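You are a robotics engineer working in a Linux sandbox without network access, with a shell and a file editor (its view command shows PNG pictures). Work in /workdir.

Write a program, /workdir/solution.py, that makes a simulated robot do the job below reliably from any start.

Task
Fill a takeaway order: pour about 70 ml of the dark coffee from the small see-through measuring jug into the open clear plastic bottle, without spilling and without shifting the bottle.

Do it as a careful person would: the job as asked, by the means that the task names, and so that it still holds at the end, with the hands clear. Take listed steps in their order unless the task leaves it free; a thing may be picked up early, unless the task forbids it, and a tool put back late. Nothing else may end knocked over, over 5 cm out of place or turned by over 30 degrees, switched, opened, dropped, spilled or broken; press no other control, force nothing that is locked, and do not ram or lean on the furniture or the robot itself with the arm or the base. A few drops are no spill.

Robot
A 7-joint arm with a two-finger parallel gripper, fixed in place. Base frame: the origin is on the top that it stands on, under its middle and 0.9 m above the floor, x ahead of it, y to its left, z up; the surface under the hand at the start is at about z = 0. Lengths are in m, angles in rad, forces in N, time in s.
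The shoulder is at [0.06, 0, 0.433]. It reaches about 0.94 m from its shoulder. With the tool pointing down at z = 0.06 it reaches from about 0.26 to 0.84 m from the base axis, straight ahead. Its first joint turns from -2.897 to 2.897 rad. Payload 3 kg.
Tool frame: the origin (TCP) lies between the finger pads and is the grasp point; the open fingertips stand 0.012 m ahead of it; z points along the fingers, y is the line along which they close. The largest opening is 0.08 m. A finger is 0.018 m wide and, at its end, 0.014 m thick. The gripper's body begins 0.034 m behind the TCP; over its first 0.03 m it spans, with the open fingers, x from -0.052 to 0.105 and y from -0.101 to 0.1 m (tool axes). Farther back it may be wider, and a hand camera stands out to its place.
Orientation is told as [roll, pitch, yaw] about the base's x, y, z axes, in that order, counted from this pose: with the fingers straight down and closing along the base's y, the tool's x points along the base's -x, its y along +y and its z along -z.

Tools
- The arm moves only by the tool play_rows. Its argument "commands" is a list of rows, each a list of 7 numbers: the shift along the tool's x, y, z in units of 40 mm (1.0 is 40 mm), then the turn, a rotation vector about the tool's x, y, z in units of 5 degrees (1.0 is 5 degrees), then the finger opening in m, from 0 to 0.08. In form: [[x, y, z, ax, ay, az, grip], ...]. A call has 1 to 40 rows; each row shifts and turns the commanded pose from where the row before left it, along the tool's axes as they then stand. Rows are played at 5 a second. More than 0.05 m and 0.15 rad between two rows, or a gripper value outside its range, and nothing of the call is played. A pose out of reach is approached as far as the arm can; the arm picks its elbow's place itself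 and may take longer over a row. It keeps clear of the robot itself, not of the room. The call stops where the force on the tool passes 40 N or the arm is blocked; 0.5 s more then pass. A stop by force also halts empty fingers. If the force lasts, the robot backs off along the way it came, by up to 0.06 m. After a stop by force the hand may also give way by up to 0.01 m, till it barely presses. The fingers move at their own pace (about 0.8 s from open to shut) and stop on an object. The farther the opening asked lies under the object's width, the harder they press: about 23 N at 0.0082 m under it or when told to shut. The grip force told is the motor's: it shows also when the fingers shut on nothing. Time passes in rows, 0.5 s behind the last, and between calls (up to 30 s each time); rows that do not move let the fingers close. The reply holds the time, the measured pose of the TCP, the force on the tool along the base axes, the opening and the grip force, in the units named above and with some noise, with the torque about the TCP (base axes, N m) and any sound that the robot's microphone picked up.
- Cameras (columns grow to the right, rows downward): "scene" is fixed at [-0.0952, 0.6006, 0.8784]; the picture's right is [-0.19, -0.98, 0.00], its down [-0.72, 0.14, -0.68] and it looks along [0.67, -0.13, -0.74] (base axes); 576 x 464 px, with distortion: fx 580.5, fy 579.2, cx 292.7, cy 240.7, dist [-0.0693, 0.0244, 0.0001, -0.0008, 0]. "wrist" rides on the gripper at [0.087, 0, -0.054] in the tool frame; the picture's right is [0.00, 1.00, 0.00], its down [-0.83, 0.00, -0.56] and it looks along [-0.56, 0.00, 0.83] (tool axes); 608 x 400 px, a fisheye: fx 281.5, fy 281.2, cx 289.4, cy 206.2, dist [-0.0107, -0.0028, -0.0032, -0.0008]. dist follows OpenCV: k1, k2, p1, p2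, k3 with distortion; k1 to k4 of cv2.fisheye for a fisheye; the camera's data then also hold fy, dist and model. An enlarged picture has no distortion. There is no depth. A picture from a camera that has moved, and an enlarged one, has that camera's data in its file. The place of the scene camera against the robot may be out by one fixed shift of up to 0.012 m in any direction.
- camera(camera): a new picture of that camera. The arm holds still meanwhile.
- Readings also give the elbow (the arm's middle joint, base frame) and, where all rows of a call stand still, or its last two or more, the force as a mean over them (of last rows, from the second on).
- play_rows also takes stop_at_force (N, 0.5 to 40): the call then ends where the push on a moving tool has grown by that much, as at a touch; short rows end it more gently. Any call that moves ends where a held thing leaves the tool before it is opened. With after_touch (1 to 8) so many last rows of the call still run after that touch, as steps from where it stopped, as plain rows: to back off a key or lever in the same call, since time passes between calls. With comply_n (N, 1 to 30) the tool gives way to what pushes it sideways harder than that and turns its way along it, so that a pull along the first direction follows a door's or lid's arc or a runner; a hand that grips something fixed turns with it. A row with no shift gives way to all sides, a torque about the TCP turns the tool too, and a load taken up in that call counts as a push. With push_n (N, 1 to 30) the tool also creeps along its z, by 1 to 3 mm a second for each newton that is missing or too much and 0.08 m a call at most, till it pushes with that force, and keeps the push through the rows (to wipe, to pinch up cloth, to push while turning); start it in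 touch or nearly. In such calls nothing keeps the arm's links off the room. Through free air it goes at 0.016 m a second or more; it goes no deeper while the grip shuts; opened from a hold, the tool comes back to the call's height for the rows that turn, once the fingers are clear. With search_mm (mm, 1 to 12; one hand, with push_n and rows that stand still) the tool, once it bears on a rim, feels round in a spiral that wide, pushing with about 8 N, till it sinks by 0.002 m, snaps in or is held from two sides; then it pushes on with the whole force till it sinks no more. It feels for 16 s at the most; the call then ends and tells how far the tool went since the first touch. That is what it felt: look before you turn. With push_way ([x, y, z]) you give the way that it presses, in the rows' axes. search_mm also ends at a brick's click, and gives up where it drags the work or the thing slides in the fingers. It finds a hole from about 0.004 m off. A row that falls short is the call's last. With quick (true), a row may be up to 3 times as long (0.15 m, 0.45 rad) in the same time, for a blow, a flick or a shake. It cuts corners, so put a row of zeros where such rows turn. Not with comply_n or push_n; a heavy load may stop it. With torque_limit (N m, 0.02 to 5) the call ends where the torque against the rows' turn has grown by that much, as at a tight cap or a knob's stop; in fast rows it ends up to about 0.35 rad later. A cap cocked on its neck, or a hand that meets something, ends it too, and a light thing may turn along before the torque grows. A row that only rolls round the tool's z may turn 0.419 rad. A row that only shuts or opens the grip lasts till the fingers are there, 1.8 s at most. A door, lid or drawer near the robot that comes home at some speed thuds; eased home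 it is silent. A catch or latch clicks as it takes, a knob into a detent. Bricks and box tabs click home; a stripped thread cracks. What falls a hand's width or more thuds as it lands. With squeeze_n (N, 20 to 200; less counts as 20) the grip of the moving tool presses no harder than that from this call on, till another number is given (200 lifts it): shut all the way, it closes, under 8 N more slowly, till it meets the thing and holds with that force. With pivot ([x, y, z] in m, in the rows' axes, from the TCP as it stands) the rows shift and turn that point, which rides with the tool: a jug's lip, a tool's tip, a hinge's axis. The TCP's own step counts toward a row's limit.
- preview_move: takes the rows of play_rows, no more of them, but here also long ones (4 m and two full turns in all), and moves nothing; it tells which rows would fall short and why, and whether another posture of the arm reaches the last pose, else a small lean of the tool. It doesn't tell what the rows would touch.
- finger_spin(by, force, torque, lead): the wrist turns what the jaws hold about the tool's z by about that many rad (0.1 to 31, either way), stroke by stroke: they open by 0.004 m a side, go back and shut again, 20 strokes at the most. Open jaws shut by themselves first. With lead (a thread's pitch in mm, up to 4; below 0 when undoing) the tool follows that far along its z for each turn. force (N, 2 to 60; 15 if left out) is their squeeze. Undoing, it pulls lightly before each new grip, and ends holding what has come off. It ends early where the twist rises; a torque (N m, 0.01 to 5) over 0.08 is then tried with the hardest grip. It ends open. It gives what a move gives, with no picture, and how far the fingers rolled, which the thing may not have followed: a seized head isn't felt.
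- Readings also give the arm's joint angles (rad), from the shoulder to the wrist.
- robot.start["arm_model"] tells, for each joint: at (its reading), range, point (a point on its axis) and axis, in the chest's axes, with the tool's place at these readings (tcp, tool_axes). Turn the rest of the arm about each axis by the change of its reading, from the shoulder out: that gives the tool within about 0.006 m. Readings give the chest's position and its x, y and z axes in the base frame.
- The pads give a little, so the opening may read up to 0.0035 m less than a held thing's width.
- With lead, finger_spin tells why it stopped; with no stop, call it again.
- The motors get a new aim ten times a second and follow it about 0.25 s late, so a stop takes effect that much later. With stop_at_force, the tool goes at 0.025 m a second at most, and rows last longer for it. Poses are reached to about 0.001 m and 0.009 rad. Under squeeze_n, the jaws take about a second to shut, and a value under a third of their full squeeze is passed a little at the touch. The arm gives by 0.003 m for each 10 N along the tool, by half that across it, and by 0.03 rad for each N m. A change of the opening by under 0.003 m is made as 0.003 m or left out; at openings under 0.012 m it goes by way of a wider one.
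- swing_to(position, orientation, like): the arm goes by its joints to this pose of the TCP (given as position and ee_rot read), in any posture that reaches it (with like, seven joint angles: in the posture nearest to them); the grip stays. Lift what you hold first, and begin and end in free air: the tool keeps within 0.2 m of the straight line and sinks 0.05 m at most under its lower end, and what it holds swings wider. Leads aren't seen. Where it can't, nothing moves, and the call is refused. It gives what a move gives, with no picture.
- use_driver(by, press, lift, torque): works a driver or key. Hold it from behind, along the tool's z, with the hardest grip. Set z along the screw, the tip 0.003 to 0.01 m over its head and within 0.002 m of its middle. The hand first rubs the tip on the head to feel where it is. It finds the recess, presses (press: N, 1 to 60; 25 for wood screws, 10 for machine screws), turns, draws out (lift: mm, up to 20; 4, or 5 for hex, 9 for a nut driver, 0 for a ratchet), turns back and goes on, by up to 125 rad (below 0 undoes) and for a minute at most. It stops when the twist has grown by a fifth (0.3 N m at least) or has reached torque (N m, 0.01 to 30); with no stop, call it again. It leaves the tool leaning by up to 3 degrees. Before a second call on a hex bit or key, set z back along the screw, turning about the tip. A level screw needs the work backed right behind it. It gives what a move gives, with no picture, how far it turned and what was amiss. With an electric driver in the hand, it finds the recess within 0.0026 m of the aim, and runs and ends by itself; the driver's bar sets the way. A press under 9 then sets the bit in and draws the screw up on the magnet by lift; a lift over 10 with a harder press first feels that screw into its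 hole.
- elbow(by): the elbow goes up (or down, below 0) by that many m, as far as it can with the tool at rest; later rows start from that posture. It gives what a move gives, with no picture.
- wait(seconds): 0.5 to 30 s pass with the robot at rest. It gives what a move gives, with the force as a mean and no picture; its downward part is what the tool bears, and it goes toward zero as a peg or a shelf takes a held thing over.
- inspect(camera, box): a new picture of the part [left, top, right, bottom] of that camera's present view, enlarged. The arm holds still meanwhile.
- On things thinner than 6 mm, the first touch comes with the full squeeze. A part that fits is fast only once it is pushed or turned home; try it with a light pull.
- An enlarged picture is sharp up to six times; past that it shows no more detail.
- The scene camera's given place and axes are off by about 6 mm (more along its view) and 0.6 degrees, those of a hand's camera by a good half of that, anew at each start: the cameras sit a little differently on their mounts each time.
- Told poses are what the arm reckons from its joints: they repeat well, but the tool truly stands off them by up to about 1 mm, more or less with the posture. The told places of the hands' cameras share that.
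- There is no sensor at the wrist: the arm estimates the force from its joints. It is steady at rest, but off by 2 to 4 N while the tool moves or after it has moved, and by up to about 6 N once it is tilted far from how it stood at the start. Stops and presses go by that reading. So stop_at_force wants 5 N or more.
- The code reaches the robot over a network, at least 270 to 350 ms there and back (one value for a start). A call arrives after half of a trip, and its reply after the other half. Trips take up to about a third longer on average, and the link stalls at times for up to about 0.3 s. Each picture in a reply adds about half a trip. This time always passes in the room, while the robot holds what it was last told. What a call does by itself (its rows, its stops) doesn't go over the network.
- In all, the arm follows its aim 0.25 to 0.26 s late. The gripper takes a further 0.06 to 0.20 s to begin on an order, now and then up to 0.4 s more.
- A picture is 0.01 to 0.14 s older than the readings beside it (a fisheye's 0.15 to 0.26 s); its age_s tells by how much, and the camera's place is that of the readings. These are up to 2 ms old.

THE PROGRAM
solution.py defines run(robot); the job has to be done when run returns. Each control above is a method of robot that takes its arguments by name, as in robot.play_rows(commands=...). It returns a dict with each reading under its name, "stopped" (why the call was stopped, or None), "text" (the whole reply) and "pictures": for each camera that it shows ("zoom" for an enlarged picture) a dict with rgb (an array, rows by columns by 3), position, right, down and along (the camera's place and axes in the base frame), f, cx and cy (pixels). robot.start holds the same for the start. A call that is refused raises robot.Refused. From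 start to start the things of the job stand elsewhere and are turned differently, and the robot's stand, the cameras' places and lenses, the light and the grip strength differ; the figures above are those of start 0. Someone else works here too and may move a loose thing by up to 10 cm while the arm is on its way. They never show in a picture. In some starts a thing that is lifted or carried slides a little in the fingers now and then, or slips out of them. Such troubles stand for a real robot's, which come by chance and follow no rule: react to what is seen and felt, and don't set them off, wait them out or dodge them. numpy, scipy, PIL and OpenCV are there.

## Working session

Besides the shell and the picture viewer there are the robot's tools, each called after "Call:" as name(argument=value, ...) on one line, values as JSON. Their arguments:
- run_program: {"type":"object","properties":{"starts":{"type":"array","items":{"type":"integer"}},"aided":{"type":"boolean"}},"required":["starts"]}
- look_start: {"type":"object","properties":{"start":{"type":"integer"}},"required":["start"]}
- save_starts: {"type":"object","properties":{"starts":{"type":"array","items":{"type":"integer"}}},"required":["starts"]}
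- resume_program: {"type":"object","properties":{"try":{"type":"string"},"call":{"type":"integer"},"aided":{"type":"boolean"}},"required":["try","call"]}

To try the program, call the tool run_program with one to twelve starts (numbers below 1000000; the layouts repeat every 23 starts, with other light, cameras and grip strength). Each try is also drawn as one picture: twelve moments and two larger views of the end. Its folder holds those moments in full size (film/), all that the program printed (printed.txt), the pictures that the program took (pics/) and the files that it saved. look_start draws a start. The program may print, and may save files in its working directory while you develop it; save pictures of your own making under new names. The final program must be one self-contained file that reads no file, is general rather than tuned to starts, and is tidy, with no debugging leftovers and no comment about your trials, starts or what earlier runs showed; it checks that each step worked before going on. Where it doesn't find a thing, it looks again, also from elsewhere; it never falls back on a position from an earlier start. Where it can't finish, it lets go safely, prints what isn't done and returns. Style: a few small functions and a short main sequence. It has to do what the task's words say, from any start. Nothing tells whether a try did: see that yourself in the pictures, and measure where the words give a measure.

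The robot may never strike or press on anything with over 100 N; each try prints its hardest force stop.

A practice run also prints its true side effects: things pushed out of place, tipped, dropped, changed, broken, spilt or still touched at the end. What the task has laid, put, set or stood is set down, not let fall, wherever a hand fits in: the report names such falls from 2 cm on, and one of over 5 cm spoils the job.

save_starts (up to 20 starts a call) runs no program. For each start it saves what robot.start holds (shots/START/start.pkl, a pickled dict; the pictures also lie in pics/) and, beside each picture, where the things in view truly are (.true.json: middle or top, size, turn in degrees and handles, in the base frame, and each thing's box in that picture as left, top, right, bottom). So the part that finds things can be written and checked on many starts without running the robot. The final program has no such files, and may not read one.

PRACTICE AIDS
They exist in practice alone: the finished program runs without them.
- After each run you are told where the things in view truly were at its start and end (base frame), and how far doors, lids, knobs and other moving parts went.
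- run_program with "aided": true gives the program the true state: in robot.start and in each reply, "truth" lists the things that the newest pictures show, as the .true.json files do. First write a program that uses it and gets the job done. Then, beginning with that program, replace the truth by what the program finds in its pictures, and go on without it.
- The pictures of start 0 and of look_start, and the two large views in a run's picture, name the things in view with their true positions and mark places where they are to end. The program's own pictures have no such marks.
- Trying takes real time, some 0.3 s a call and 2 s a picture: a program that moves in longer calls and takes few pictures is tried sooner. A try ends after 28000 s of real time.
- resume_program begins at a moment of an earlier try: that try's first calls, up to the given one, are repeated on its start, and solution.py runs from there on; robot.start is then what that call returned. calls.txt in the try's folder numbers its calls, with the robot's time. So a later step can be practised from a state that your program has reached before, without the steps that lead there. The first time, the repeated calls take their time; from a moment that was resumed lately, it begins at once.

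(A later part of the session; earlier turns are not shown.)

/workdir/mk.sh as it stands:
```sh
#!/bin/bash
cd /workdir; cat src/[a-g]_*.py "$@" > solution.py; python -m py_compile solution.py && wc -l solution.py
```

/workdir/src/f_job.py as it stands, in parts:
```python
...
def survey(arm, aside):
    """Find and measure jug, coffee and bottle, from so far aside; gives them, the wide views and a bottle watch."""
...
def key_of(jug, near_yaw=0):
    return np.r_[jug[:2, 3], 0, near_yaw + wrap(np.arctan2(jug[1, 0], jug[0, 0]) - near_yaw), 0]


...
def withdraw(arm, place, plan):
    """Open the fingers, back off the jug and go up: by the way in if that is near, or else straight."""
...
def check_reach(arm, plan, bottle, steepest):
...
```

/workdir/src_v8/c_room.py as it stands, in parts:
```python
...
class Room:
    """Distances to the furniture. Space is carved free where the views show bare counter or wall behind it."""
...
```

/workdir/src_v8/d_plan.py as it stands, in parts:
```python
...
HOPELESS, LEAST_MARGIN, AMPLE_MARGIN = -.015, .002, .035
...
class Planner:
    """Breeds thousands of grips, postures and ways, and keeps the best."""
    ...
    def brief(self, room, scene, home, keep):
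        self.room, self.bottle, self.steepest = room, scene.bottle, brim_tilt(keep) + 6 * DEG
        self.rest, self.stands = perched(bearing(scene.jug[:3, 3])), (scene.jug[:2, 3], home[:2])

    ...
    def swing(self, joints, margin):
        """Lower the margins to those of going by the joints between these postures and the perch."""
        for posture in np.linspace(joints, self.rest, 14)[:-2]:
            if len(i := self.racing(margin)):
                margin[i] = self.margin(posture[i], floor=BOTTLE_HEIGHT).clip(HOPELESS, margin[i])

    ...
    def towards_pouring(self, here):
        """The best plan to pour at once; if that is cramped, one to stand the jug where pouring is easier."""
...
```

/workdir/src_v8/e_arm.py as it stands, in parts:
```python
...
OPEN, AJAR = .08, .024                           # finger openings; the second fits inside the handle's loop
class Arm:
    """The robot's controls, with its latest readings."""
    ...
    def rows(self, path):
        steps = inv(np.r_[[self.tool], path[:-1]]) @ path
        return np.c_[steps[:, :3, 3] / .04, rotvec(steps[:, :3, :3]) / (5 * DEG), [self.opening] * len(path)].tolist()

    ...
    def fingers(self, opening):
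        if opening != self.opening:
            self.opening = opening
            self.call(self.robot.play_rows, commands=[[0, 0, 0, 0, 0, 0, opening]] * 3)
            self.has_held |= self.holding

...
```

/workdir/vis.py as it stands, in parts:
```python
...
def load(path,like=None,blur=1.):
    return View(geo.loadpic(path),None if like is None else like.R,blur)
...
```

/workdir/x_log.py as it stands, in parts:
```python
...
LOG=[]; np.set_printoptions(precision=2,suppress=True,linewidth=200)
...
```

```bash
cd /workdir && cat src/e_*.py; cat src/g_*.py 2>/dev/null
```

```text
# ---------------------------------------------------------------- moving

ROW = np.array([.028, .028, .028, .08, .05])     # a key's mean change in one row, at full pace
OPEN, AJAR = .08, .024                           # finger openings; the second fits inside the handle's loop


class Arm:
    """The robot's controls, with its latest readings."""

    def __init__(self, robot):
        self.robot, self.reply, self.opening, self.has_held = robot, robot.start, OPEN, False
        self.chain = Chain(robot.start)
        self.wrist_view = View(robot.start["pictures"]["wrist"], self.tool)
        self.scene_view = View(robot.start["pictures"]["scene"])

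    @property
    def tool(self):
        return frame(self.reply["position"], Rotation.from_euler("xyz", self.reply["ee_rot"]).as_matrix() @ LEVEL)

    @property
    def holding(self):
        return self.opening == 0 and .002 < self.reply["grip_width"] < .016

    def call(self, control, **arguments):
        try:
            self.reply = control(**arguments)
        except self.robot.Refused as refusal:
            raise Trouble(f"a move was refused: {refusal}")
        if self.reply["stopped"]:
            raise Trouble(f"a move was stopped: {self.reply['stopped']}")

    def swing(self, joints, pieces=1):
        """Go to a posture by the joints; the more pieces, the straighter."""
        postures = np.linspace(self.reply["joint angles"], joints, pieces + 1)[1:]
        for posture, T in zip(postures, self.chain.place(postures)[0]):
            angles = Rotation.from_matrix(T[:3, :3] @ LEVEL).as_euler("xyz").tolist()
            self.call(self.robot.swing_to, position=T[:3, 3].tolist(), orientation=angles, like=posture.tolist())

    def rows(self, path):
        steps = inv(np.r_[[self.tool], path[:-1]]) @ path
        return np.c_[steps[:, :3, 3] / .04, rotvec(steps[:, :3, :3]) / (5 * DEG), [self.opening] * len(path)].tolist()

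    def move(self, stops, offset=DOWN, pace=1, **options):
        """Ease through keys, of which the first is about where the tool, pose(key) @ offset, is now."""
        length = np.r_[0, np.cumsum(norm(np.diff(stops, axis=0) / ROW, axis=1))]
        off = inv(pose(stops[0]) @ offset) @ self.tool
        shift, twist = off[:3, 3], rotvec(off[:3, :3])
        count = 3 + int(length[-1] / pace + norm(shift) / .01 + norm(twist) / .04)
        done = (1 - np.cos(np.linspace(0, np.pi, count + 1)[1:, None])) / 2
        path = pose(np.hstack([np.interp(done * length[-1], length, column) for column in np.transpose(stops)]))
        path = path @ offset @ frame((1 - done) * shift, turn((1 - done) * twist))
        rows = self.rows(path)
        for first in range(0, count, 40):
            self.call(self.robot.play_rows, commands=rows[first:first + 40], **options)
        if apart(self.tool, path[-1], .006, .035):
            raise Trouble("the arm fell short of its goal")

    def shift(self, by, pace=1):
        self.move([np.zeros(5), keys(*by, 0, 0)], self.tool, pace)

    def can_follow(self, path):
        return "would fall short" not in self.robot.preview_move(commands=self.rows(path))["text"]

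    def fingers(self, opening):
        if opening != self.opening:
            self.opening = opening
            self.call(self.robot.play_rows, commands=[[0, 0, 0, 0, 0, 0, opening]] * 3)
            self.has_held |= self.holding

    def look(self):
        return View(self.robot.camera(camera="wrist")["pictures"]["wrist"], self.tool)

    def zoom(self, centre, radius, camera="wrist"):
        view = self.scene_view
        if camera == "wrist":
            view = self.wrist_view
            centre = apply(view.tool @ inv(self.tool), centre[None])[0]
        pixel, half = view.pixels(centre), view.picture["f"] * radius / norm(centre - view.place)
        box = np.clip([pixel - half, pixel + half], 0, view.image.shape[1::-1]).astype(int)
        try:
            return View(self.robot.inspect(camera=camera, box=box.ravel().tolist())["pictures"]["zoom"], self.tool)
        except self.robot.Refused as refusal:
            raise Trouble(f"a close look was refused: {refusal}")


# ---------------------------------------------------------------- the job

def same_place(a, b):
    return norm((a - b)[:2]) < .025 and abs(wrap(a[3] - b[3])) < 15 * DEG


def run(robot):
    arm = Arm(robot)
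    planner = Planner(arm.chain, arm.scene_view.place)
    keep = home = None
    undone = "the coffee is not poured"
    get_ready(arm)
    for aside in np.resize([0, -6 * DEG, 6 * DEG], 16):
        try:
            scene, views, watch = survey(arm, aside)
            here = key_of(scene.jug)
            keep = scene.ml - ORDER if keep is None else keep
            home = home if arm.has_held else here
            poured = scene.ml - keep < NEAR_ENOUGH + 3
            if poured and same_place(here, home):
                print(f"Poured about {ORDER + keep - scene.ml:.0f} ml; the jug is back in its place.")
                return
            undone = "the jug is not back in its place" if poured else f"{scene.ml - keep:.0f} ml are not poured"
            planner.brief(Room(scene, views), scene, home, keep)
            plan = planner.best(here, home) if poured else planner.towards_pouring(here)
            if plan.margin < LEAST_MARGIN:
                raise Trouble("there is no safe way to handle the jug")
            carry_out(arm, planner, watch, scene, plan, keep)
        except (Trouble, ValueError) as trouble:
            print(f"Looking again, since {trouble}.")
    print(f"Not done: {undone}.")
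```

View /workdir/viz/a.png

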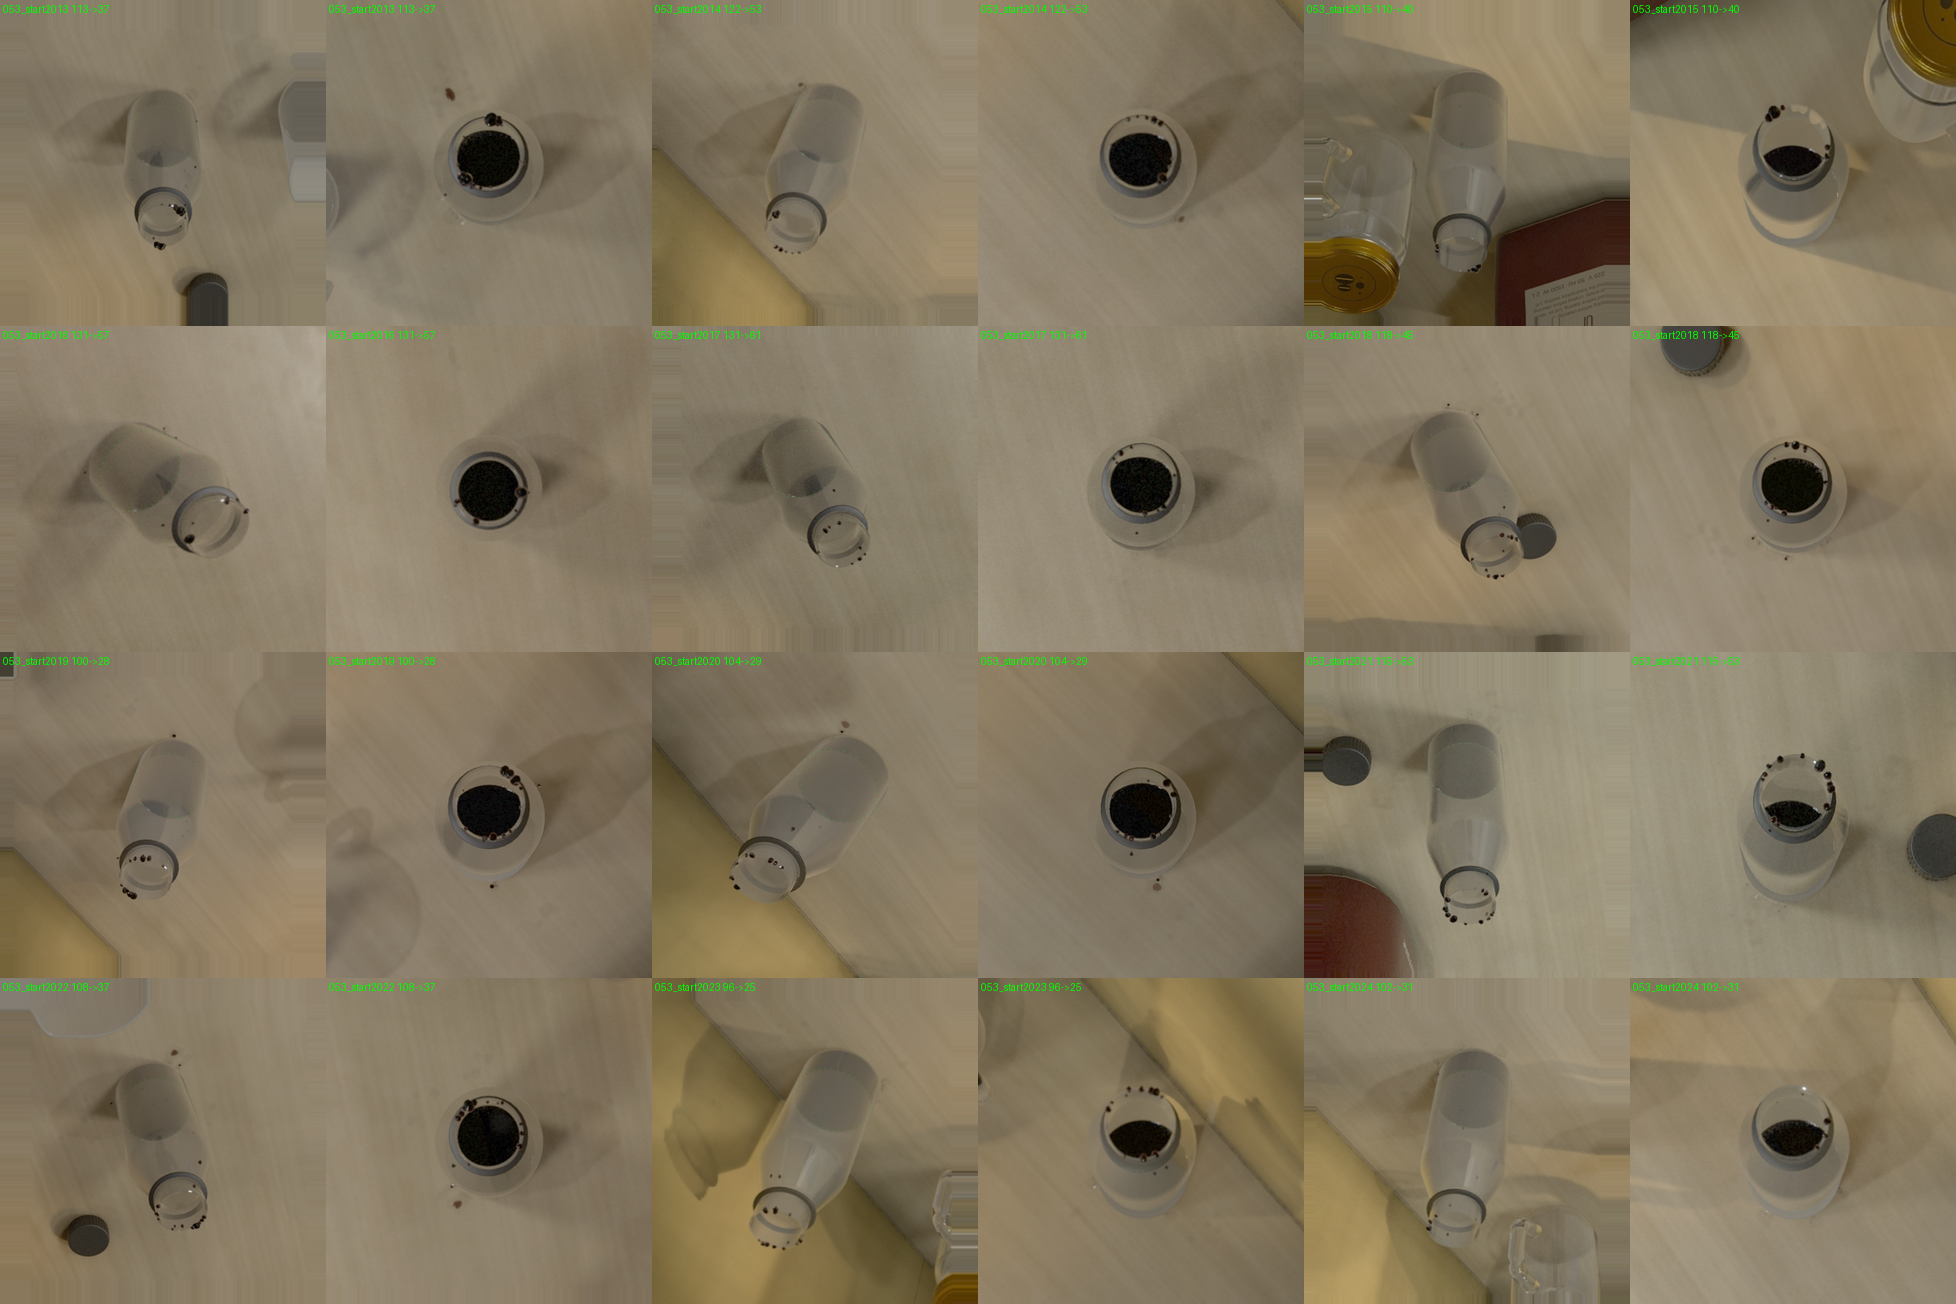

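```bash
cd /workdir && cat src/d_plan.py; cat src/c_room.py
```

```text
# ---------------------------------------------------------------- planning

# Spheres (x, y, z, radius) that cover the hand, in the tool's frame, and the jug, in its own;
# and those (back from the wrist, along the wrist's axis, radius) that cover the forearm.
HAND = np.array([[0, y, -.064, .034] for y in (-.072, -.025, .025, .072)] + [
    [0, 0, -.01, .025], [-.028, 0, -.085, .026], [.087, 0, -.056, .026], [.06, 0, -.1, .02],
    [0, 0, -.13, .06], [0, 0, -.2, .055], [0, 0, -.26, .05]])
JUG = np.array([[0, 0, .03, .04], [0, 0, .09, .046]])
FOREARM = np.array([[0, 0, .062], [0, .07, .064], [.07, .087, .045], [.13, .075, .045],
                    [.19, .035, .06], [.26, 0, .068], [.35, 0, .08]])
ARM_RADII = np.r_[HAND[:, 3], FOREARM[:, 2]]

HOPELESS, LEAST_MARGIN, AMPLE_MARGIN = -.015, .002, .035
HOVER = .015                         # height at which the hold is checked after lifting and before setting down


class Chain:
    """The arm's kinematics, for many postures at once."""

    def __init__(self, start):
        model, chest = start["arm_model"], np.array(start["chest position"])
        self.rest, self.range = np.array(model["at"]), np.array(model["range"]).T
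        self.points, self.axes = model["point"] + chest, np.array(model["axis"])
        self.tool = frame(model["tcp"] + chest, Rotation.from_matrix(np.transpose(model["tool_axes"])).as_matrix())

    def place(self, joints):
        """The tool's pose, and each joint's point and axis."""
        T, points, axes = np.tile(np.eye(4), (len(joints), 1, 1)), [], []
        for angle, point, axis in zip((joints - self.rest).T, self.points, self.axes):
            points.append(T[:, :3, :3] @ point + T[:, :3, 3])
            axes.append(T[:, :3, :3] @ axis)
            R = turn(np.outer(angle, axis))
            T = T @ frame(point - R @ point, R)
        return T @ self.tool, np.stack(points, 1), np.stack(axes, 1)

    def follow(self, joints, goal, rounds=2):
        """The posture nearby that puts the tool at the goal."""
        for _ in range(rounds):
            T, points, axes = self.place(joints)
            miss = np.hstack([(goal - T)[:, :3, 3], rotvec((goal @ inv(T))[:, :3, :3])])
            J = np.dstack([np.cross(axes, T[:, None, :3, 3] - points), axes])
            step = J @ np.linalg.solve(J.swapaxes(1, 2) @ J + 1e-4 * np.eye(6), miss[..., None])
            joints = np.clip(joints + step[..., 0].clip(-.3, .3), *self.range)
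        return joints

    def spheres(self, joints, hold):
        """The tool's pose, and the centres of the hand's, the forearm's and the held jug's spheres."""
        T, points, axes = self.place(joints)
        forearm = points[:, 5:6] - FOREARM[:, :1] * axes[:, 4:5] + FOREARM[:, 1:2] * axes[:, 5:6]
        return T, np.hstack([apply(T, HAND[:, :3]), forearm]), apply(T @ inv(hold), JUG[:, :3])

    def clear_of_sight(self, joints, hold, camera, bottle):
        """How far arm and jug keep from the camera's line of sight to the bottle's neck."""
        neck = bottle + NECK.mean(0)
        way = (camera - neck) / norm(camera - neck)
        centres = np.hstack(self.spheres(joints, hold)[1:]) - neck
        aside = centres - np.maximum(centres @ way, 0)[..., None] * way
        return (norm(aside, axis=-1) - np.r_[ARM_RADII, JUG[:, 3]]).min(1)


def perched(angle):
    """The posture, folded and high, in which the hand looks outward over the counter."""
    return np.array([angle, -.28, 0, 2.19, 0, 1.23, 0])


def handle_grip(side, lean):
    """Tool keys in the jug's frame: in line on the handle's bend or, from far enough aside, on its upright."""
    return np.where(abs(side[:, None]) < 20 * DEG, keys(*PINCH, 0, -lean), keys(*UPRIGHT, side, -lean.clip(35 * DEG)))


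def rim_grip(place, facing, lean):
    """Tool keys in the jug's frame, on the rim to either side (place -1 to 1) between spout and handle."""
    angle = (35 * np.sign(place) + 110 * place) * DEG
    on_rim = keys(*jug_wall(angle, JUG_HEIGHT).T, angle + np.sign(facing) * np.pi / 2, -lean)
    return on_rim - keys(*.013 * pose(on_rim)[:, :3, 2].T, 0, 0)


def through_loop(grip):
    return grip[..., 2] == UPRIGHT[2]


def way_in(jug, grip, rise):
    """Tool keys high over the grip, just before it, and on it. The handle's loop is entered level, lest it hook."""
    on = jug + grip
    on[..., :3] = (pose(jug) @ pose(grip))[..., :3, 3]
    before = on.copy()
    before[..., :3] += np.where(through_loop(grip)[..., None], -.03 * outward(on[..., 3]), .04 * pose(on)[..., :3, 2])
    return np.array([before + keys(0, 0, rise, 0, 0), before, on])


def lip_of(jug, lift=0):
    return jug + keys(LIP[0] * np.cos(jug[..., 3]), LIP[0] * np.sin(jug[..., 3]), LIP[2] + lift, 0, 0)


def pouring(bottle, yaw, tilt):
    """Key of the lip on its way to the bottle's mouth: the more tilt, the nearer and lower."""
    stages = np.array([0, 45, 60, 70]) * DEG
    short, over = np.interp(tilt, stages, [.06, .012, .007, .005]), np.interp(tilt, stages, [.05, .03, .012, .008])
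    return keys(bottle[0] - short * np.cos(yaw), bottle[1] - short * np.sin(yaw), BOTTLE_HEIGHT + over, yaw, tilt)


def brim_tilt(ml):
    """The tilt at which so much coffee stands at the lip."""
    tilts = np.arange(85, 45, -1) * DEG
    ups = keys(-np.sin(tilts), 0, np.cos(tilts))
    return np.interp(ml, ML_PER_POINT * ((INSIDE - LIP) @ ups.T < 0).sum(0), tilts)


@dataclass
class Plan:
    score: float
    margin: float            # the least room on the way
    origin: np.ndarray       # key of the jug
    grip: np.ndarray         # key of the tool in the jug's frame
    rise: float
    posture: np.ndarray      # joints at the start of the way in
    carry: np.ndarray        # keys of the lip, from just over the counter to the bottle or to the goal
    goal: np.ndarray         # key of the jug where it is to be stood; None for pouring


class Planner:
    """Breeds thousands of grips, postures and ways, and keeps the best."""

    def __init__(self, chain, camera):
        self.chain, self.camera, self.winners = chain, camera, np.zeros((0, 26))

    def brief(self, room, scene, home, keep):
        self.room, self.bottle, self.steepest = room, scene.bottle, brim_tilt(keep) + 6 * DEG
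        self.rest, self.stands = perched(bearing(scene.jug[:3, 3])), (scene.jug[:2, 3], home[:2])

    def margin(self, joints, floor=0, goal=None, hold=np.eye(4), slack=None):
        """How clear postures are of things, joint limits and full stretch, if they reach the goal."""
        T, arm, jug = self.chain.spheres(joints, hold)
        gaps = np.min([self.room.gap(arm), bottle_gap(arm, self.bottle), arm[..., 2] - floor], 0)
        low, high = self.chain.range
        bends = np.c_[joints - low, high - joints, joints[:, 3] - .55, 2.6 - joints[:, 5]]
        margins = [gaps - ARM_RADII, .12 * bends - .005]
        if goal is not None:
            margins.append(.06 - 20 * abs(T - goal)[:, :3].max(2))
        if slack is not None:
            away = np.min([norm(jug[..., :2] - stand, axis=-1) for stand in self.stands], 0)
            trust = np.maximum(.03 - .5 * away, .005)       # the jug fits where it has stood
            margins.append(np.minimum(self.room.gap(jug), bottle_gap(jug, self.bottle) + slack) - JUG[:, 3] + trust)
        return np.hstack(margins).min(1)

    def racing(self, margin):
        """The plans still worth following. The others lose a little at each step, so the sooner out, the worse."""
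        margin[margin <= HOPELESS] -= .0002
        return np.flatnonzero(margin > HOPELESS)

    def swing(self, joints, margin):
        """Lower the margins to those of going by the joints between these postures and the perch."""
        for posture in np.linspace(joints, self.rest, 14)[:-2]:
            if len(i := self.racing(margin)):
                margin[i] = self.margin(posture[i], floor=BOTTLE_HEIGHT).clip(HOPELESS, margin[i])

    def rehearse(self, joints, margin, path, hold=None, slack=None):
        """Take the postures along keys of the tool, or with a hold, of the jug's lip, and lower the margins."""
        for key in path:
            if len(i := self.racing(margin)):
                offset = DOWN if hold is None else hold[i]
                goal = pose(key[i]) @ (offset if hold is None else frame(-LIP) @ offset)
                before, joints[i] = joints[i], self.chain.follow(joints[i], goal)
                smooth = .07 - .15 * abs(joints[i] - before).max(1)
                margin[i] = np.minimum(smooth, self.margin(joints[i], 0, goal, offset, slack)).clip(HOPELESS, margin[i])

    def has_room(self, joints, hold, stops, then):
        """Whether the jug, held so, can go from this posture through keys of its lip, and then the hand on alone."""
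        joints, margin, path = np.array([joints]), np.array([AMPLE_MARGIN]), between(stops, [6] * len(stops))
        self.rehearse(joints, margin, path[:, None], hold[None], slack=1)
        self.rehearse(joints, margin, [path[-1:] + shift for shift in then], hold[None])
        return margin[0] > -.008

    def rate(self, genes, here, goal, roam):
        """The fields of a plan for each row of genes, which are numbers between 0 and 1."""
        def gene(low=0, high=1, unused=iter(genes.T)):
            return low + (high - low) * next(unused)

        origin = here + roam * keys(*(gene() * (self.bottle - here[:3])[:2, None] + [gene(-.07, .07), gene(-.07, .07)]),
                                    0, gene(-np.pi, np.pi), 0)
        by_rim = (gene() > .4) & (goal is not None)         # only for moving the jug, where its handle is hard to reach
        grip = np.where(by_rim[:, None], rim_grip(gene(-1, 1), gene(-1, 1), gene(-.03, .4)),
                        handle_grip(gene(-.9, .9), gene(-.05, 1.25).clip(0)))
        rise, swivel = gene(.08, .22), gene(-1.4, 1.4)
        way, hold = way_in(origin, grip, rise), pose(grip) @ DOWN
        seeds = keys(self.rest[0] - swivel, .3, swivel, 1.6, gene(-2.8, 2.8), 1.23, gene(-3.6, 2))
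        posture = self.chain.follow(seeds, pose(way[0]) @ DOWN, 20)
        joints, margin = posture.copy(), np.full(len(genes), AMPLE_MARGIN)
        self.swing(posture, margin)
        self.rehearse(joints, margin, between(way, [6, 2]))

        yaw, lift = origin[:, 3] + gene(-4, 4), .02 + .18 * gene() ** 3
        if goal is None:
            last = pouring(self.bottle, yaw, gene(0, 35 * DEG))
            height = LIP[2] + lift + .08 * gene() ** 3
            across = keys(*pouring(self.bottle, yaw, 0).T[:2], height, yaw, gene() * last[:, 4])
        else:
            stood = keys(*goal[:3], yaw + wrap(goal[3] - yaw), 0)
            across, last = lip_of(stood, lift), lip_of(stood, HOVER)
        detour = gene()[:, None] * keys(gene(-.15, .15), gene(-.15, .15), .1 * gene() ** 3,
                                        gene(-.8, .8), .35 * gene() ** 2)
        middle = (lip_of(origin, lift) + across) / 2 + detour
        carry = np.array([lip_of(origin, HOVER), lip_of(origin, lift), middle, across, last])
        self.rehearse(joints, margin, between(carry, [4, 14, 14, 6]), hold, slack=0)

        cost = .001 * (abs(posture - self.rest).max(1) + abs(joints - posture).max(1) + norm(detour, axis=1))
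        cost += .12 * (carry[1:4, :, 2].mean(0) - carry[0, :, 2]) + .004 * carry[2:4, :, 4].sum(0)
        cost += .01 * norm((origin - here)[:, :2], axis=1)
        cost += by_rim * (.004 + .01 * abs(grip[:, 4] + .12)) + .008 * through_loop(grip)
        if goal is None:
            sight = self.chain.clear_of_sight(joints, hold, self.camera, self.bottle)
            cost += .015 * grip[:, 3] ** 2 + .015 * (grip[:, 4] + 38 * DEG) ** 2 + .1 * (.03 - sight.clip(-.04, .03))
            tilts = np.linspace(last[:, 4], self.steepest, 14)
            self.rehearse(joints, margin, pouring(self.bottle, yaw, tilts), hold, slack=1)
        else:
            self.rehearse(joints, margin, between(way_in(stood, grip, rise)[::-1], [2, 6]))
            self.swing(joints, margin)
        score = np.interp(margin, [-.1, HOPELESS, 0, .015, .035], [-1, -.1, -.01, .015, .023]) - cost.clip(0, .05)
        goals = [None] * len(genes) if goal is None else stood
        return score, margin, origin, grip, rise, posture, carry.swapaxes(0, 1), goals

    def best(self, here, goal=None, roam=0):
        """The best plan to take the jug here (with roam: anywhere near) and to pour, or to stand it at the goal."""
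        genes = np.r_[self.winners, RANDOM.random((8000, 26))]
        for spread in (1, .6, .4, .25, .15, .1, .06, .03, .02):
            fields = self.rate(genes, here, goal, roam)
            order = np.argsort(-fields[0])[:int(400 * spread)]
            children = RANDOM.choice(genes[order], 1200)
            children += spread * RANDOM.normal(size=children.shape) * (RANDOM.random(children.shape) < .3)
            genes = np.r_[genes[order], 1 - abs(children % 2 - 1)]
        self.winners = np.r_[self.winners, genes[:10]]
        return Plan(*(field[order[0]] for field in fields))

    def towards_pouring(self, here):
        """The best plan to pour at once; if that is cramped, one to stand the jug where pouring is easier."""
        plan = self.best(here)
        if plan.score < .006:
            later = self.best(here, roam=1)
            if later.score > plan.score + .005:
                first = self.best(here, later.origin)
                if first.score > plan.score:
                    return first
        return plan


# ---------------------------------------------------------------- what stands around

CELL = .01
MAST = np.array([-.17, .16])         # the upright of the robot's own stand


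def sort_pixels(view, counter_colour):
    """Marks each pixel as bare counter or floor, wall, or some solid thing; and as reddish."""
    colour = np.log(view.blurred(1.5) + 3) - counter_colour
    grey, yellow, red = colour.mean(2), colour[..., 1] - colour[..., 2], colour[..., 0] - colour[..., 1]
    busy = cv2.blur(np.hypot(cv2.Sobel(grey, -1, 1, 0), cv2.Sobel(grey, -1, 0, 1)) / 8, (5, 5)) > .03
    wall = (yellow > .3) & (red > .04) & (red < .27)
    patch, _ = ndi.label(~busy & (grey > -.9) & (yellow <= .3))
    size = np.bincount(patch.ravel())
    wide_and_light = (size > 3000) & (np.bincount(patch.ravel(), grey.ravel()) > -.3 * size)
    bare = ndi.binary_dilation(wide_and_light[patch] & (patch > 0), iterations=3) & ~wall
    return np.dstack([bare, wall, ~bare & ~wall, red > .27]).astype(np.float32)


def vote(view, scene, cells, counter_colour):
    """The marks that a view gives each cell. Jug and bottle count as bare, and hide what is behind them."""
    marks = sort_pixels(view, counter_colour)
    depth = np.where(np.isnan(view.image[..., 0]), 0, 9).astype(np.float32)
    jug = np.r_[circle(.042, 0), circle(.052, .125), circle(.013, .021) + PINCH, circle(.013, -.069) + PINCH]
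    bottle = np.r_[circle(.036, 0), circle(.036, .12), circle(.026, .17)]
    for points in (apply(scene.jug, jug), bottle + scene.bottle):
        hull = cv2.fillConvexPoly(np.zeros_like(depth), cv2.convexHull(view.pixels(points).astype(np.int32)), 1) > 0
        marks[hull], depth[hull] = (1, 0, 0, 0), np.minimum(depth[hull], norm(points - view.place, axis=1).max() + .03)
    pixels = view.pixels(cells)
    visible = view.sample(pixels, depth) > norm(cells - view.place, axis=-1)[..., None]
    return np.where(visible, view.sample(pixels, marks), 0)


def behind_wall(places, wallness):
    """The places beyond the straight line that best parts wall from counter."""
    lines = []
    for direction in outward(np.arange(360) * DEG):
        sums, depth = np.histogram(places @ direction, np.arange(-2, 2, .004), weights=wallness)
        beyond = np.cumsum(sums[::-1])[::-1]
        lines.append((beyond.max(), depth[beyond.argmax()], direction))
    weight, depth, direction = max(lines, key=lambda line: line[0])
    return (places @ direction > depth) & (weight > 50)


class Room:
    """Distances to the furniture. Space is carved free where the views show bare counter or wall behind it."""

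    def __init__(self, scene, views):
        centres = scene.jug[:3, 3], scene.bottle
        near = np.concatenate([circle(radius, 0) + centre for centre in centres for radius in (.08, .11)])
        colour = np.nanmedian(np.concatenate([view.sample(view.pixels(near)) for view in views]), 0)
        self.corner = np.mean(centres, 0) - [.6, .6, 0]
        cells = self.corner + CELL * np.moveaxis(np.mgrid[:120, :120, :46], 0, -1)
        votes = sum(vote(view, scene, cells, np.log(np.exp(colour) - 9)) for view in views)
        bare, wall, solid, red = np.moveaxis(votes, -1, 0)
        seen = bare + wall + solid
        solid = ndi.maximum_filter1d((solid > .7 * seen) & (seen > 1.5), 3, axis=2)
        height = np.cumprod(solid | (seen <= 1.5), axis=2)[..., :41].sum(2) * solid[..., 0]
        glass_lids = (((red > seen - .7) & (seen > 3.5)) * np.arange(1, 47)).max(2)
        nearest_seen = ndi.distance_transform_edt(seen[..., 0] <= 1.5, return_indices=True)[1]
        self.height = ndi.grey_closing(np.maximum(height[tuple(nearest_seen)], ndi.maximum_filter(glass_lids, 3)), 5)
        self.height[behind_wall(cells[:, :, 0], ((wall - bare) / np.maximum(seen, 1))[..., 0])] = 90
        self.distance = CELL * (ndi.distance_transform_edt(np.arange(90) >= self.height[..., None]) - .5)

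    def gap(self, points):
        cells = np.moveaxis((points - self.corner) / CELL, -1, 0)
        return np.minimum(ndi.map_coordinates(self.distance, cells, order=1, mode="nearest"),
                          norm(points[..., :2] - MAST, axis=-1) - .04)


def bottle_gap(points, bottle):
    side, z = norm((points - bottle)[..., :2], axis=-1), points[..., 2]
    return np.min([np.hypot(np.maximum(side - radius, 0), np.maximum(z - top, 0))
                   for radius, top in ((.03, .125), (.02, BOTTLE_HEIGHT))], 0)
```

```bash
cd /workdir && grep -n -i "preview" runs/053_start2016/calls.txt | cut -c1-400 | head -20; sed -n 1,12p runs/053_start2016/calls.txt | cut -c1-250; ls runs/053_start2016; cat x_log.py; cat x_guard.py; cat replay.py | head -60
```

```text
36:36 77.5 s preview_move
86:86 171.4 s preview_move
122:122 241.7 s preview_move
158:158 313.4 s preview_move
194:194 386.2 s preview_move
230:230 457.6 s preview_move
266:266 531.1 s preview_move
302:302 604.7 s preview_move
338:338 675.9 s preview_move
374:374 747.8 s preview_move
410:410 820.1 s preview_move
464:464 922.6 s preview_move
558:558 1087.5 s preview_move
1 1.6 s swing_to
2 4.2 s swing_to
3 4.6 s camera
4 7.8 s swing_to
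5 8.2 s camera
6 10.4 s swing_to
7 10.8 s camera
8 13.1 s swing_to
9 13.4 s camera
10 15.7 s swing_to
11 16.1 s camera
12 21.6 s swing_to
calls.txt
film
film.png
pics
printed.txt
solution.py


# ======== experiment logging
import pickle
LOG=[]; np.set_printoptions(precision=2,suppress=True,linewidth=200)
class Spy:
    def __init__(s,robot): s._r=robot; s.truth={}; s.n=0; s.t=0
    def __getattr__(s,name):
        a=getattr(s._r,name)
        if name in('start','Refused'): return a
        def f(**k):
            r=a(**k); s.n+=1; s.t=r.get('time_s',s.t)
            for t in r.get('truth') or []: s.truth[t['name']]=t
            LOG.append(('call',name,{k:v for k,v in r.items() if k!='pictures'}))
            return r
        return f
_refit=refit
def refit(scene,sights,reaches,*a,**k):
    out,q=_refit(scene,sights,reaches,*a,**k); LOG.append(('fit',[p for _,p in sights],dict(out.__dict__),q,out.ml,sights[0][0].tool)); refit.q=q
    return out,q
_carry_out=carry_out
def carry_out(arm,planner,watch,scene,plan,keep):
    LOG.append(('plan',dict(plan.__dict__))); print('t%.0f'%arm.robot.t,'pour' if plan.goal is None else 'move','rim'*int(plan.grip[0]>-.05),(plan.grip[3:]/DEG).round(),'s%.0f m%.0f'%(1000*plan.score,1000*plan.margin),'ml %.0f'%scene.ml)
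    _carry_out(arm,planner,watch,scene,plan,keep)
_find_slipped=find_slipped
def find_slipped(scene,sights,tool):
    n=len(LOG); out,q=_find_slipped(scene,sights,tool); del LOG[n:]; LOG.append(('fit',['rim','coffee'],dict(out.__dict__),q,out.ml,tool)); return out,q
_look=HeldJug.look
def look(self):
    try: return _look(self)
    finally: LOG.append(('held',self.key.copy(),self.hold.copy(),self.scene.ml,self.arm.robot.t))
HeldJug.look=look
_has_room=Planner.has_room
def has_room(self,joints,hold,stops,then):
    j, margin, path = np.array([joints]), np.array([AMPLE_MARGIN]), between(stops, [6] * len(stops))
    self.rehearse(j, margin, path[:, None], hold[None], slack=1); LOG.append(('way',margin[0]))
    if len(then): self.rehearse(j, margin, [path[-1:] + shift for shift in then], hold[None]); LOG.append(('way',margin[0]))
    return _has_room(self,joints,hold,stops,then)
Planner.has_room=has_room
_likeliest=likeliest
def likeliest(c):
    r=_likeliest(c); LOG.append(('like',*r)); return r
_Room=Room
def Room(scene,views):
    r=_Room(scene,views); LOG.append(('room',dict(scene.__dict__),r.corner,r.height)); return r
_run=run
def run(robot):
    LOG.append(('start',{k:v for k,v in robot.start.items() if k!='pictures'}))
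    try: _run(Spy(robot))
    finally: pickle.dump(LOG,open('log.pkl','wb'))
class Done(Exception): pass
_survey=survey
def survey(arm,aside):
    survey.n=getattr(survey,'n',0)+1
    if survey.n>9: raise Done
    try: return _survey(arm,aside)
    except Trouble as t:
        print(t,getattr(refit,'q',0))
        if arm.has_held: raise Done
        raise
_run2=run
def run(robot):
    try: _run2(robot)
    except Done: pass
"""feed a logged run's replies to solution.py; skips ahead to the next reply of the same kind"""
import sys,pickle,glob,os,runpy,geo,numpy as np
d=os.path.abspath(sys.argv[1]); skip=int(sys.argv[2]) if len(sys.argv)>2 else 0
L=pickle.load(open(d+'/log.pkl','rb')); s=int(d.split('start')[1])
files=sorted(f for f in glob.glob(d+'/pics/*.png') if '000_' not in f); C=[]
for e in L:
    if e[0]=='call':
        r=dict(e[2])
        if e[1] in('camera','inspect'): r['pictures']={'wrist' if e[1]=='camera' else 'zoom':geo.loadpic(files.pop(0))}
        C.append((e[1],r))
st=[e[1] for e in L if e[0]=='start']; st=dict(st[0]) if st else pickle.load(open(f'/workdir/shots/{s%23}/start.pkl','rb'))
st['pictures']={c:geo.loadpic(d+f'/pics/000_{c}.png') for c in('scene','wrist')}
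class End(BaseException): pass
class R:
    start=st; i=skip
    class Refused(Exception): pass
    def __getattr__(s,name):
        def f(**k):
            j=R.i
            if name in('play_rows','preview_move') and j<len(C) and C[j][0]!=name: return [c[1] for c in C[:j] if c[0]==name][-1]
            while j<len(C) and C[j][0]!=name: j+=1
            if j>=len(C): raise End
            if j>R.i: print('  (skipped %d..%d for %s)'%(R.i,j,name))
            R.i=j+1; return C[j][1]
        return f
os.makedirs('/tmp/rp',exist_ok=True); os.chdir('/tmp/rp')
g=runpy.run_path('/workdir/solution.py'); G=g['run'].__globals__; ap=G['apart']
G['apart']=lambda a,b,x,y: False if (x,y)==(.006,.035) else ap(a,b,x,y)
P=[]; n=0
for e in L:
    n+=e[0]=='call'
    if e[0]=='plan': P.append((n,e[1]))
def logged(*a,**k):
    p=[p for n,p in P if n>=R.i-3]
    if not p: raise End
    return G['Plan'](**{k:v for k,v in p[0].items() if k!='by_rim'})
G['Planner'].best=G['Planner'].towards_pouring=logged
try: g['run'](R())
except End: print('end of log')
print('calls used',R.i,'of',len(C))
```

```bash
cd /workdir && cp -r src src_v9 && sed -n 30,90p runs/053_start2016/calls.txt | awk '{printf "%s:%s ", $1,$4}'; echo; grep -l "robot.start" x_*.py; cat x_out.py | head -40
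```

```text
30:inspect 31:swing_to 32:play_rows 33:swing_to 34:swing_to 35:swing_to 36:preview_move 37:play_rows 38:camera 39:play_rows 40:camera 41:play_rows 42:play_rows 43:camera 44:play_rows 45:camera 46:inspect 47:play_rows 48:camera 49:play_rows 50:play_rows 51:play_rows 52:swing_to 53:swing_to 54:swing_to 55:swing_to 56:play_rows 57:camera 58:swing_to 59:camera 60:swing_to 61:camera 62:swing_to 63:camera 64:swing_to 65:camera 66:swing_to 67:camera 68:swing_to 69:camera 70:swing_to 71:inspect 72:swing_to 73:inspect 74:inspect 75:swing_to 76:camera 77:inspect 78:swing_to 79:camera 80:inspect 81:swing_to 82:play_rows 83:swing_to 84:swing_to 85:swing_to 86:preview_move 87:play_rows 88:swing_to 89:swing_to 90:swing_to 
x_log.py
x_out.py

def run(robot):
    arm=Arm.__new__(Arm); arm.robot,arm.reply,arm.opening,arm.has_held=robot,robot.start,0,True
    arm.chain=Chain({'arm_model': {'at': [1.57848, -0.52674, 0.28397, 2.52671, 0.15656, 1.12853, 1.75877], 'range': [[-2.86234, 2.86234], [-1.72788, 1.72788], [-2.86234, 2.86234], [0.10472, 3.03687], [-2.86234, 2.86234], [-0.57596, 3.12414], [-3.64774, 2.07694]], 'point': [[0.06, 0.0, 0.0], [0.06, 0.0, 0.0], [0.0612, -0.1588, 0.2732], [0.0376, -0.0906, 0.313], [-0.0462, 0.2823, 0.2224], [-0.0462, 0.2823, 0.2224], [-0.0626, 0.3688, 0.1154]], 'axis': [[0.0, 0.0, 1.0], [-1.0, -0.0076, 0.0], [0.0038, -0.5027, 0.8645], [-0.9581, -0.2495, -0.1409], [-0.1684, 0.8881, -0.4278], [-0.9825, -0.1863, 0.0001], [-0.0001, 0.0002, -1.0]], 'slides': [False, False, False, False, False, False, False], 'tcp': [-0.0626, 0.3688, 0.0154], 'tool_axes': [[-1.0, 0.0005, 0.0001], [0.0005, 1.0, 0.0002], [-0.0001, 0.0002, -1.0]]}, 'chest position': [-0.0, 0.0001, 0.433]})
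    call=arm.call
    def spy(c,**k):
        call(c,**k); print(arm.reply['position'],[(t['centre'],t['yaw'],t['tilt']) for t in robot.camera(camera='wrist')['truth'] if 'jug' in t['name']])
    arm.call=spy
    withdraw(arm,np.array([0.18894241376249038, 0.5303819042270079, 0.0, -2.498149402697766, 0.0]),Plan(0,0,0,np.array([-0.069, 0.0, 0.087, -0.88678521614008, -0.6108652381980153]),0.11162139678304053,0,0,0))
```

Call:
save_starts(starts=[2016])

```text
shots/2016: start.pkl, pics/000_scene.true.json, pics/000_wrist.true.json
```

View /workdir/runs/053_start2016/film.png

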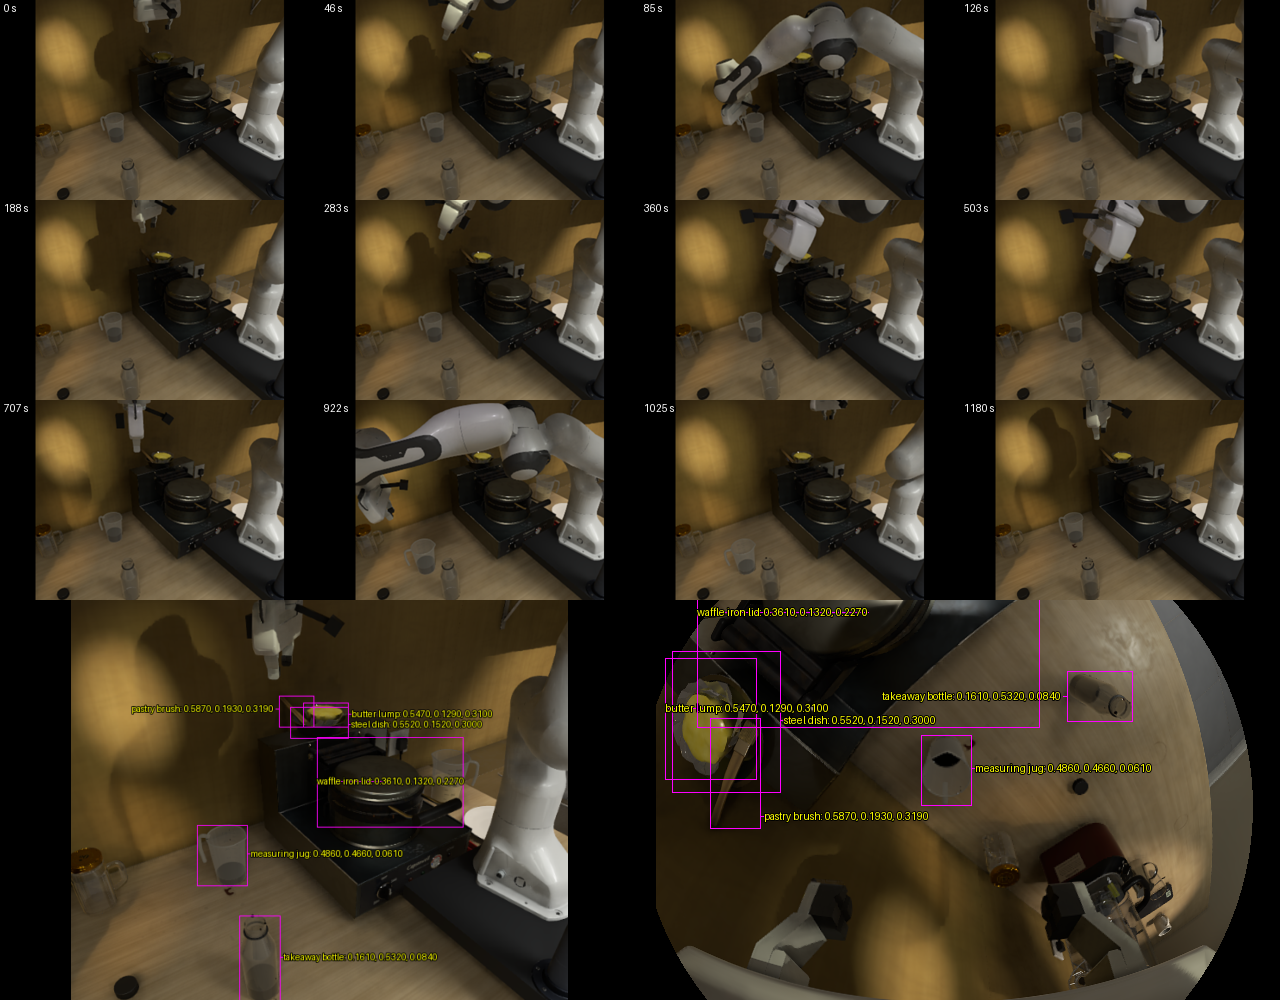

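```bash
cd /workdir && cat > x_resume.py <<'EOF'


# ======== resume harness
import pickle
np.set_printoptions(precision=2,suppress=True,linewidth=200)
def run(robot):
    st=pickle.load(open('/workdir/shots/2016/start.pkl','rb')); now=robot.start
    class Rb:
        start=st; Refused=robot.Refused
        def __getattr__(s,n): return getattr(robot,n)
    arm=Arm(Rb()); arm.reply=now; arm.opening=AJAR
    planner=Planner(arm.chain,arm.scene_view.place)
    scene,views,watch=survey(arm,0); here=key_of(scene.jug); keep=scene.ml-70
    room=Room(scene,views); pickle.dump((dict(scene.__dict__),room.corner,room.height),open('room.pkl','wb'))
    planner.brief(room,scene,here,keep); P=[]
    def can(path):
        t=robot.preview_move(commands=arm.rows(path))['text']; print(len(path),t[:900]); P[-1]['text']=t; P[-1]['path']=path; P[-1]['at']=arm.reply['joint angles']; return True
    arm.can_follow=can
    for k in range(4):
        plan=planner.towards_pouring(here); P.append(dict(plan.__dict__))
        print('pour' if plan.goal is None else plan.goal,plan.grip,plan.posture,'s%.0f m%.0f'%(1000*plan.score,1000*plan.margin))
        if plan.margin<LEAST_MARGIN: continue
        arm.fingers(AJAR); arm.swing(plan.posture,3); check_reach(arm,plan,scene.bottle,planner.steepest); withdraw(arm,plan.origin,plan)
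        pickle.dump(P,open('plans.pkl','wb'))
EOF
./mk.sh x_resume.py
```

```text
1051 solution.py
```

Call:
resume_program(try="053_start2016", call=54)

```text
start 2016: the program ran to its end; ended at 240 s after 60 calls; force stops 0; side effects: none; picture: runs/055_start2016/film.png
truly, at the start (base frame, m): measuring jug middle [0.484, 0.461, 0.061], turned 40.0 degrees; takeaway bottle middle [0.161, 0.532, 0.084], turned -82.0 degrees; pastry brush middle [0.587, 0.193, 0.319], turned 12.0 degrees; butter lump middle [0.547, 0.129, 0.31], turned -90.0 degrees; steel dish middle [0.552, 0.152, 0.3], turned -90.0 degrees; waffle iron lid middle [0.361, 0.132, 0.227], turned to -0.0 degrees (shut 0.0, open 86.0); waffle iron middle [0.392, 0.132, 0.14], turned -90.0 degrees
truly, at the end (base frame, m): measuring jug middle [0.491, 0.468, 0.061], turned 40.0 degrees; takeaway bottle middle [0.161, 0.532, 0.084], turned -82.0 degrees; pastry brush middle [0.587, 0.193, 0.319], turned 12.0 degrees; butter lump middle [0.547, 0.129, 0.31], turned -90.0 degrees; steel dish middle [0.552, 0.152, 0.3], turned -90.0 degrees; waffle iron lid middle [0.361, 0.132, 0.227], turned to -0.0 degrees (shut 0.0, open 86.0); waffle iron middle [0.392, 0.132, 0.14], turned -90.0 degrees
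truly, parts that move: waffle iron lid turns from 0 (shut) to 86 (open) degrees: -0 at the start, -0 to -0 on the way, -0 at the end; waffle heat dial turns from 0 (shut) to 210 (open) degrees: 0 at the start, 0 to 0 on the way, 0 at the end
pour [-0.07  0.    0.1   0.   -0.06] [ 1.32  0.64 -0.65  1.49  0.41  1.2  -0.12] s7 m20
30 every row is in reach
pour [-0.07  0.    0.1   0.   -0.05] [ 1.04  0.55 -0.29  1.51  0.17  1.16  0.01] s7 m20
30 every row is in reach
pour [-0.07  0.    0.1   0.   -0.05] [ 1.26  0.6  -0.57  1.5   0.34  1.18 -0.09] s8 m20
30 every row is in reach
pour [-0.07  0.    0.1   0.   -0.05] [ 1.16  0.58 -0.44  1.51  0.26  1.16 -0.04] s8 m20
30 every row is in reach
```

```bash
cd /workdir && cat > x_prev.py <<'EOF'
class Done(Exception): pass
_survey=survey
def survey(arm,aside):
    survey.n=getattr(survey,'n',0)+1
    if survey.n>3: raise Done
    return _survey(arm,aside)
def can_follow(arm,path):
    t=arm.robot.preview_move(commands=arm.rows(path))['text']; print(len(path),t[:900]); LOG.append(('preview',t,path,arm.reply['joint angles'])); return "would fall short" not in t
Arm.can_follow=can_follow
_run2=run
def run(robot):
    try: _run2(robot)
    except Done: pass
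EOF
./mk.sh x_log.py x_prev.py
```

```text
1090 solution.py
```

Call:
run_program(starts=[2016], aided=true)

```text
start 2016: the program ran to its end; ended at 355 s after 181 calls; force stops 0; side effects: none; picture: runs/056_start2016/film.png
truly, at the start (base frame, m): measuring jug middle [0.484, 0.461, 0.061], turned 40.0 degrees; takeaway bottle middle [0.161, 0.532, 0.084], turned -82.0 degrees; pastry brush middle [0.587, 0.193, 0.319], turned 12.0 degrees; butter lump middle [0.547, 0.129, 0.31], turned -90.0 degrees; steel dish middle [0.552, 0.152, 0.3], turned -90.0 degrees; waffle iron lid middle [0.361, 0.132, 0.227], turned to -0.0 degrees (shut 0.0, open 86.0); waffle iron middle [0.392, 0.132, 0.14], turned -90.0 degrees
truly, at the end (base frame, m): measuring jug middle [0.483, 0.461, 0.061], turned 41.0 degrees; takeaway bottle middle [0.161, 0.532, 0.084], turned -82.0 degrees; pastry brush middle [0.587, 0.193, 0.319], turned 12.0 degrees; steel dish middle [0.552, 0.152, 0.3], turned -90.0 degrees; butter lump middle [0.547, 0.129, 0.31], turned -90.0 degrees; waffle iron lid middle [0.361, 0.132, 0.227], turned to -0.0 degrees (shut 0.0, open 86.0)
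truly, parts that move: waffle iron lid turns from 0 (shut) to 86 (open) degrees: -0 at the start, -0 to -0 on the way, -0 at the end; waffle heat dial turns from 0 (shut) to 210 (open) degrees: 0 at the start, 0 to 0 on the way, 0 at the end; top counter unit drawer slides from 0 (shut) to 475 (open) mm: 0 at the start, 0 to 0 on the way, 0 at the end
t56 pour  [ 0. -4.] s8 m22 ml 131
30 every row is in reach
Looking again, since the jug has slipped in the fingers.
t230 move  [ 0. -0.] s17 m34 ml 53
22 every row is in reach
Poured about 73 ml; the jug is back in its place.
```

```bash
cd /workdir && cat > solution.py <<'EOF'
def run(robot):
    print(robot.start['text'][:2000])
    r=robot.wait(seconds=.5); print(r['joint angles'],r['position'],r['ee_rot'])
EOF
```

```text
(no output)
```

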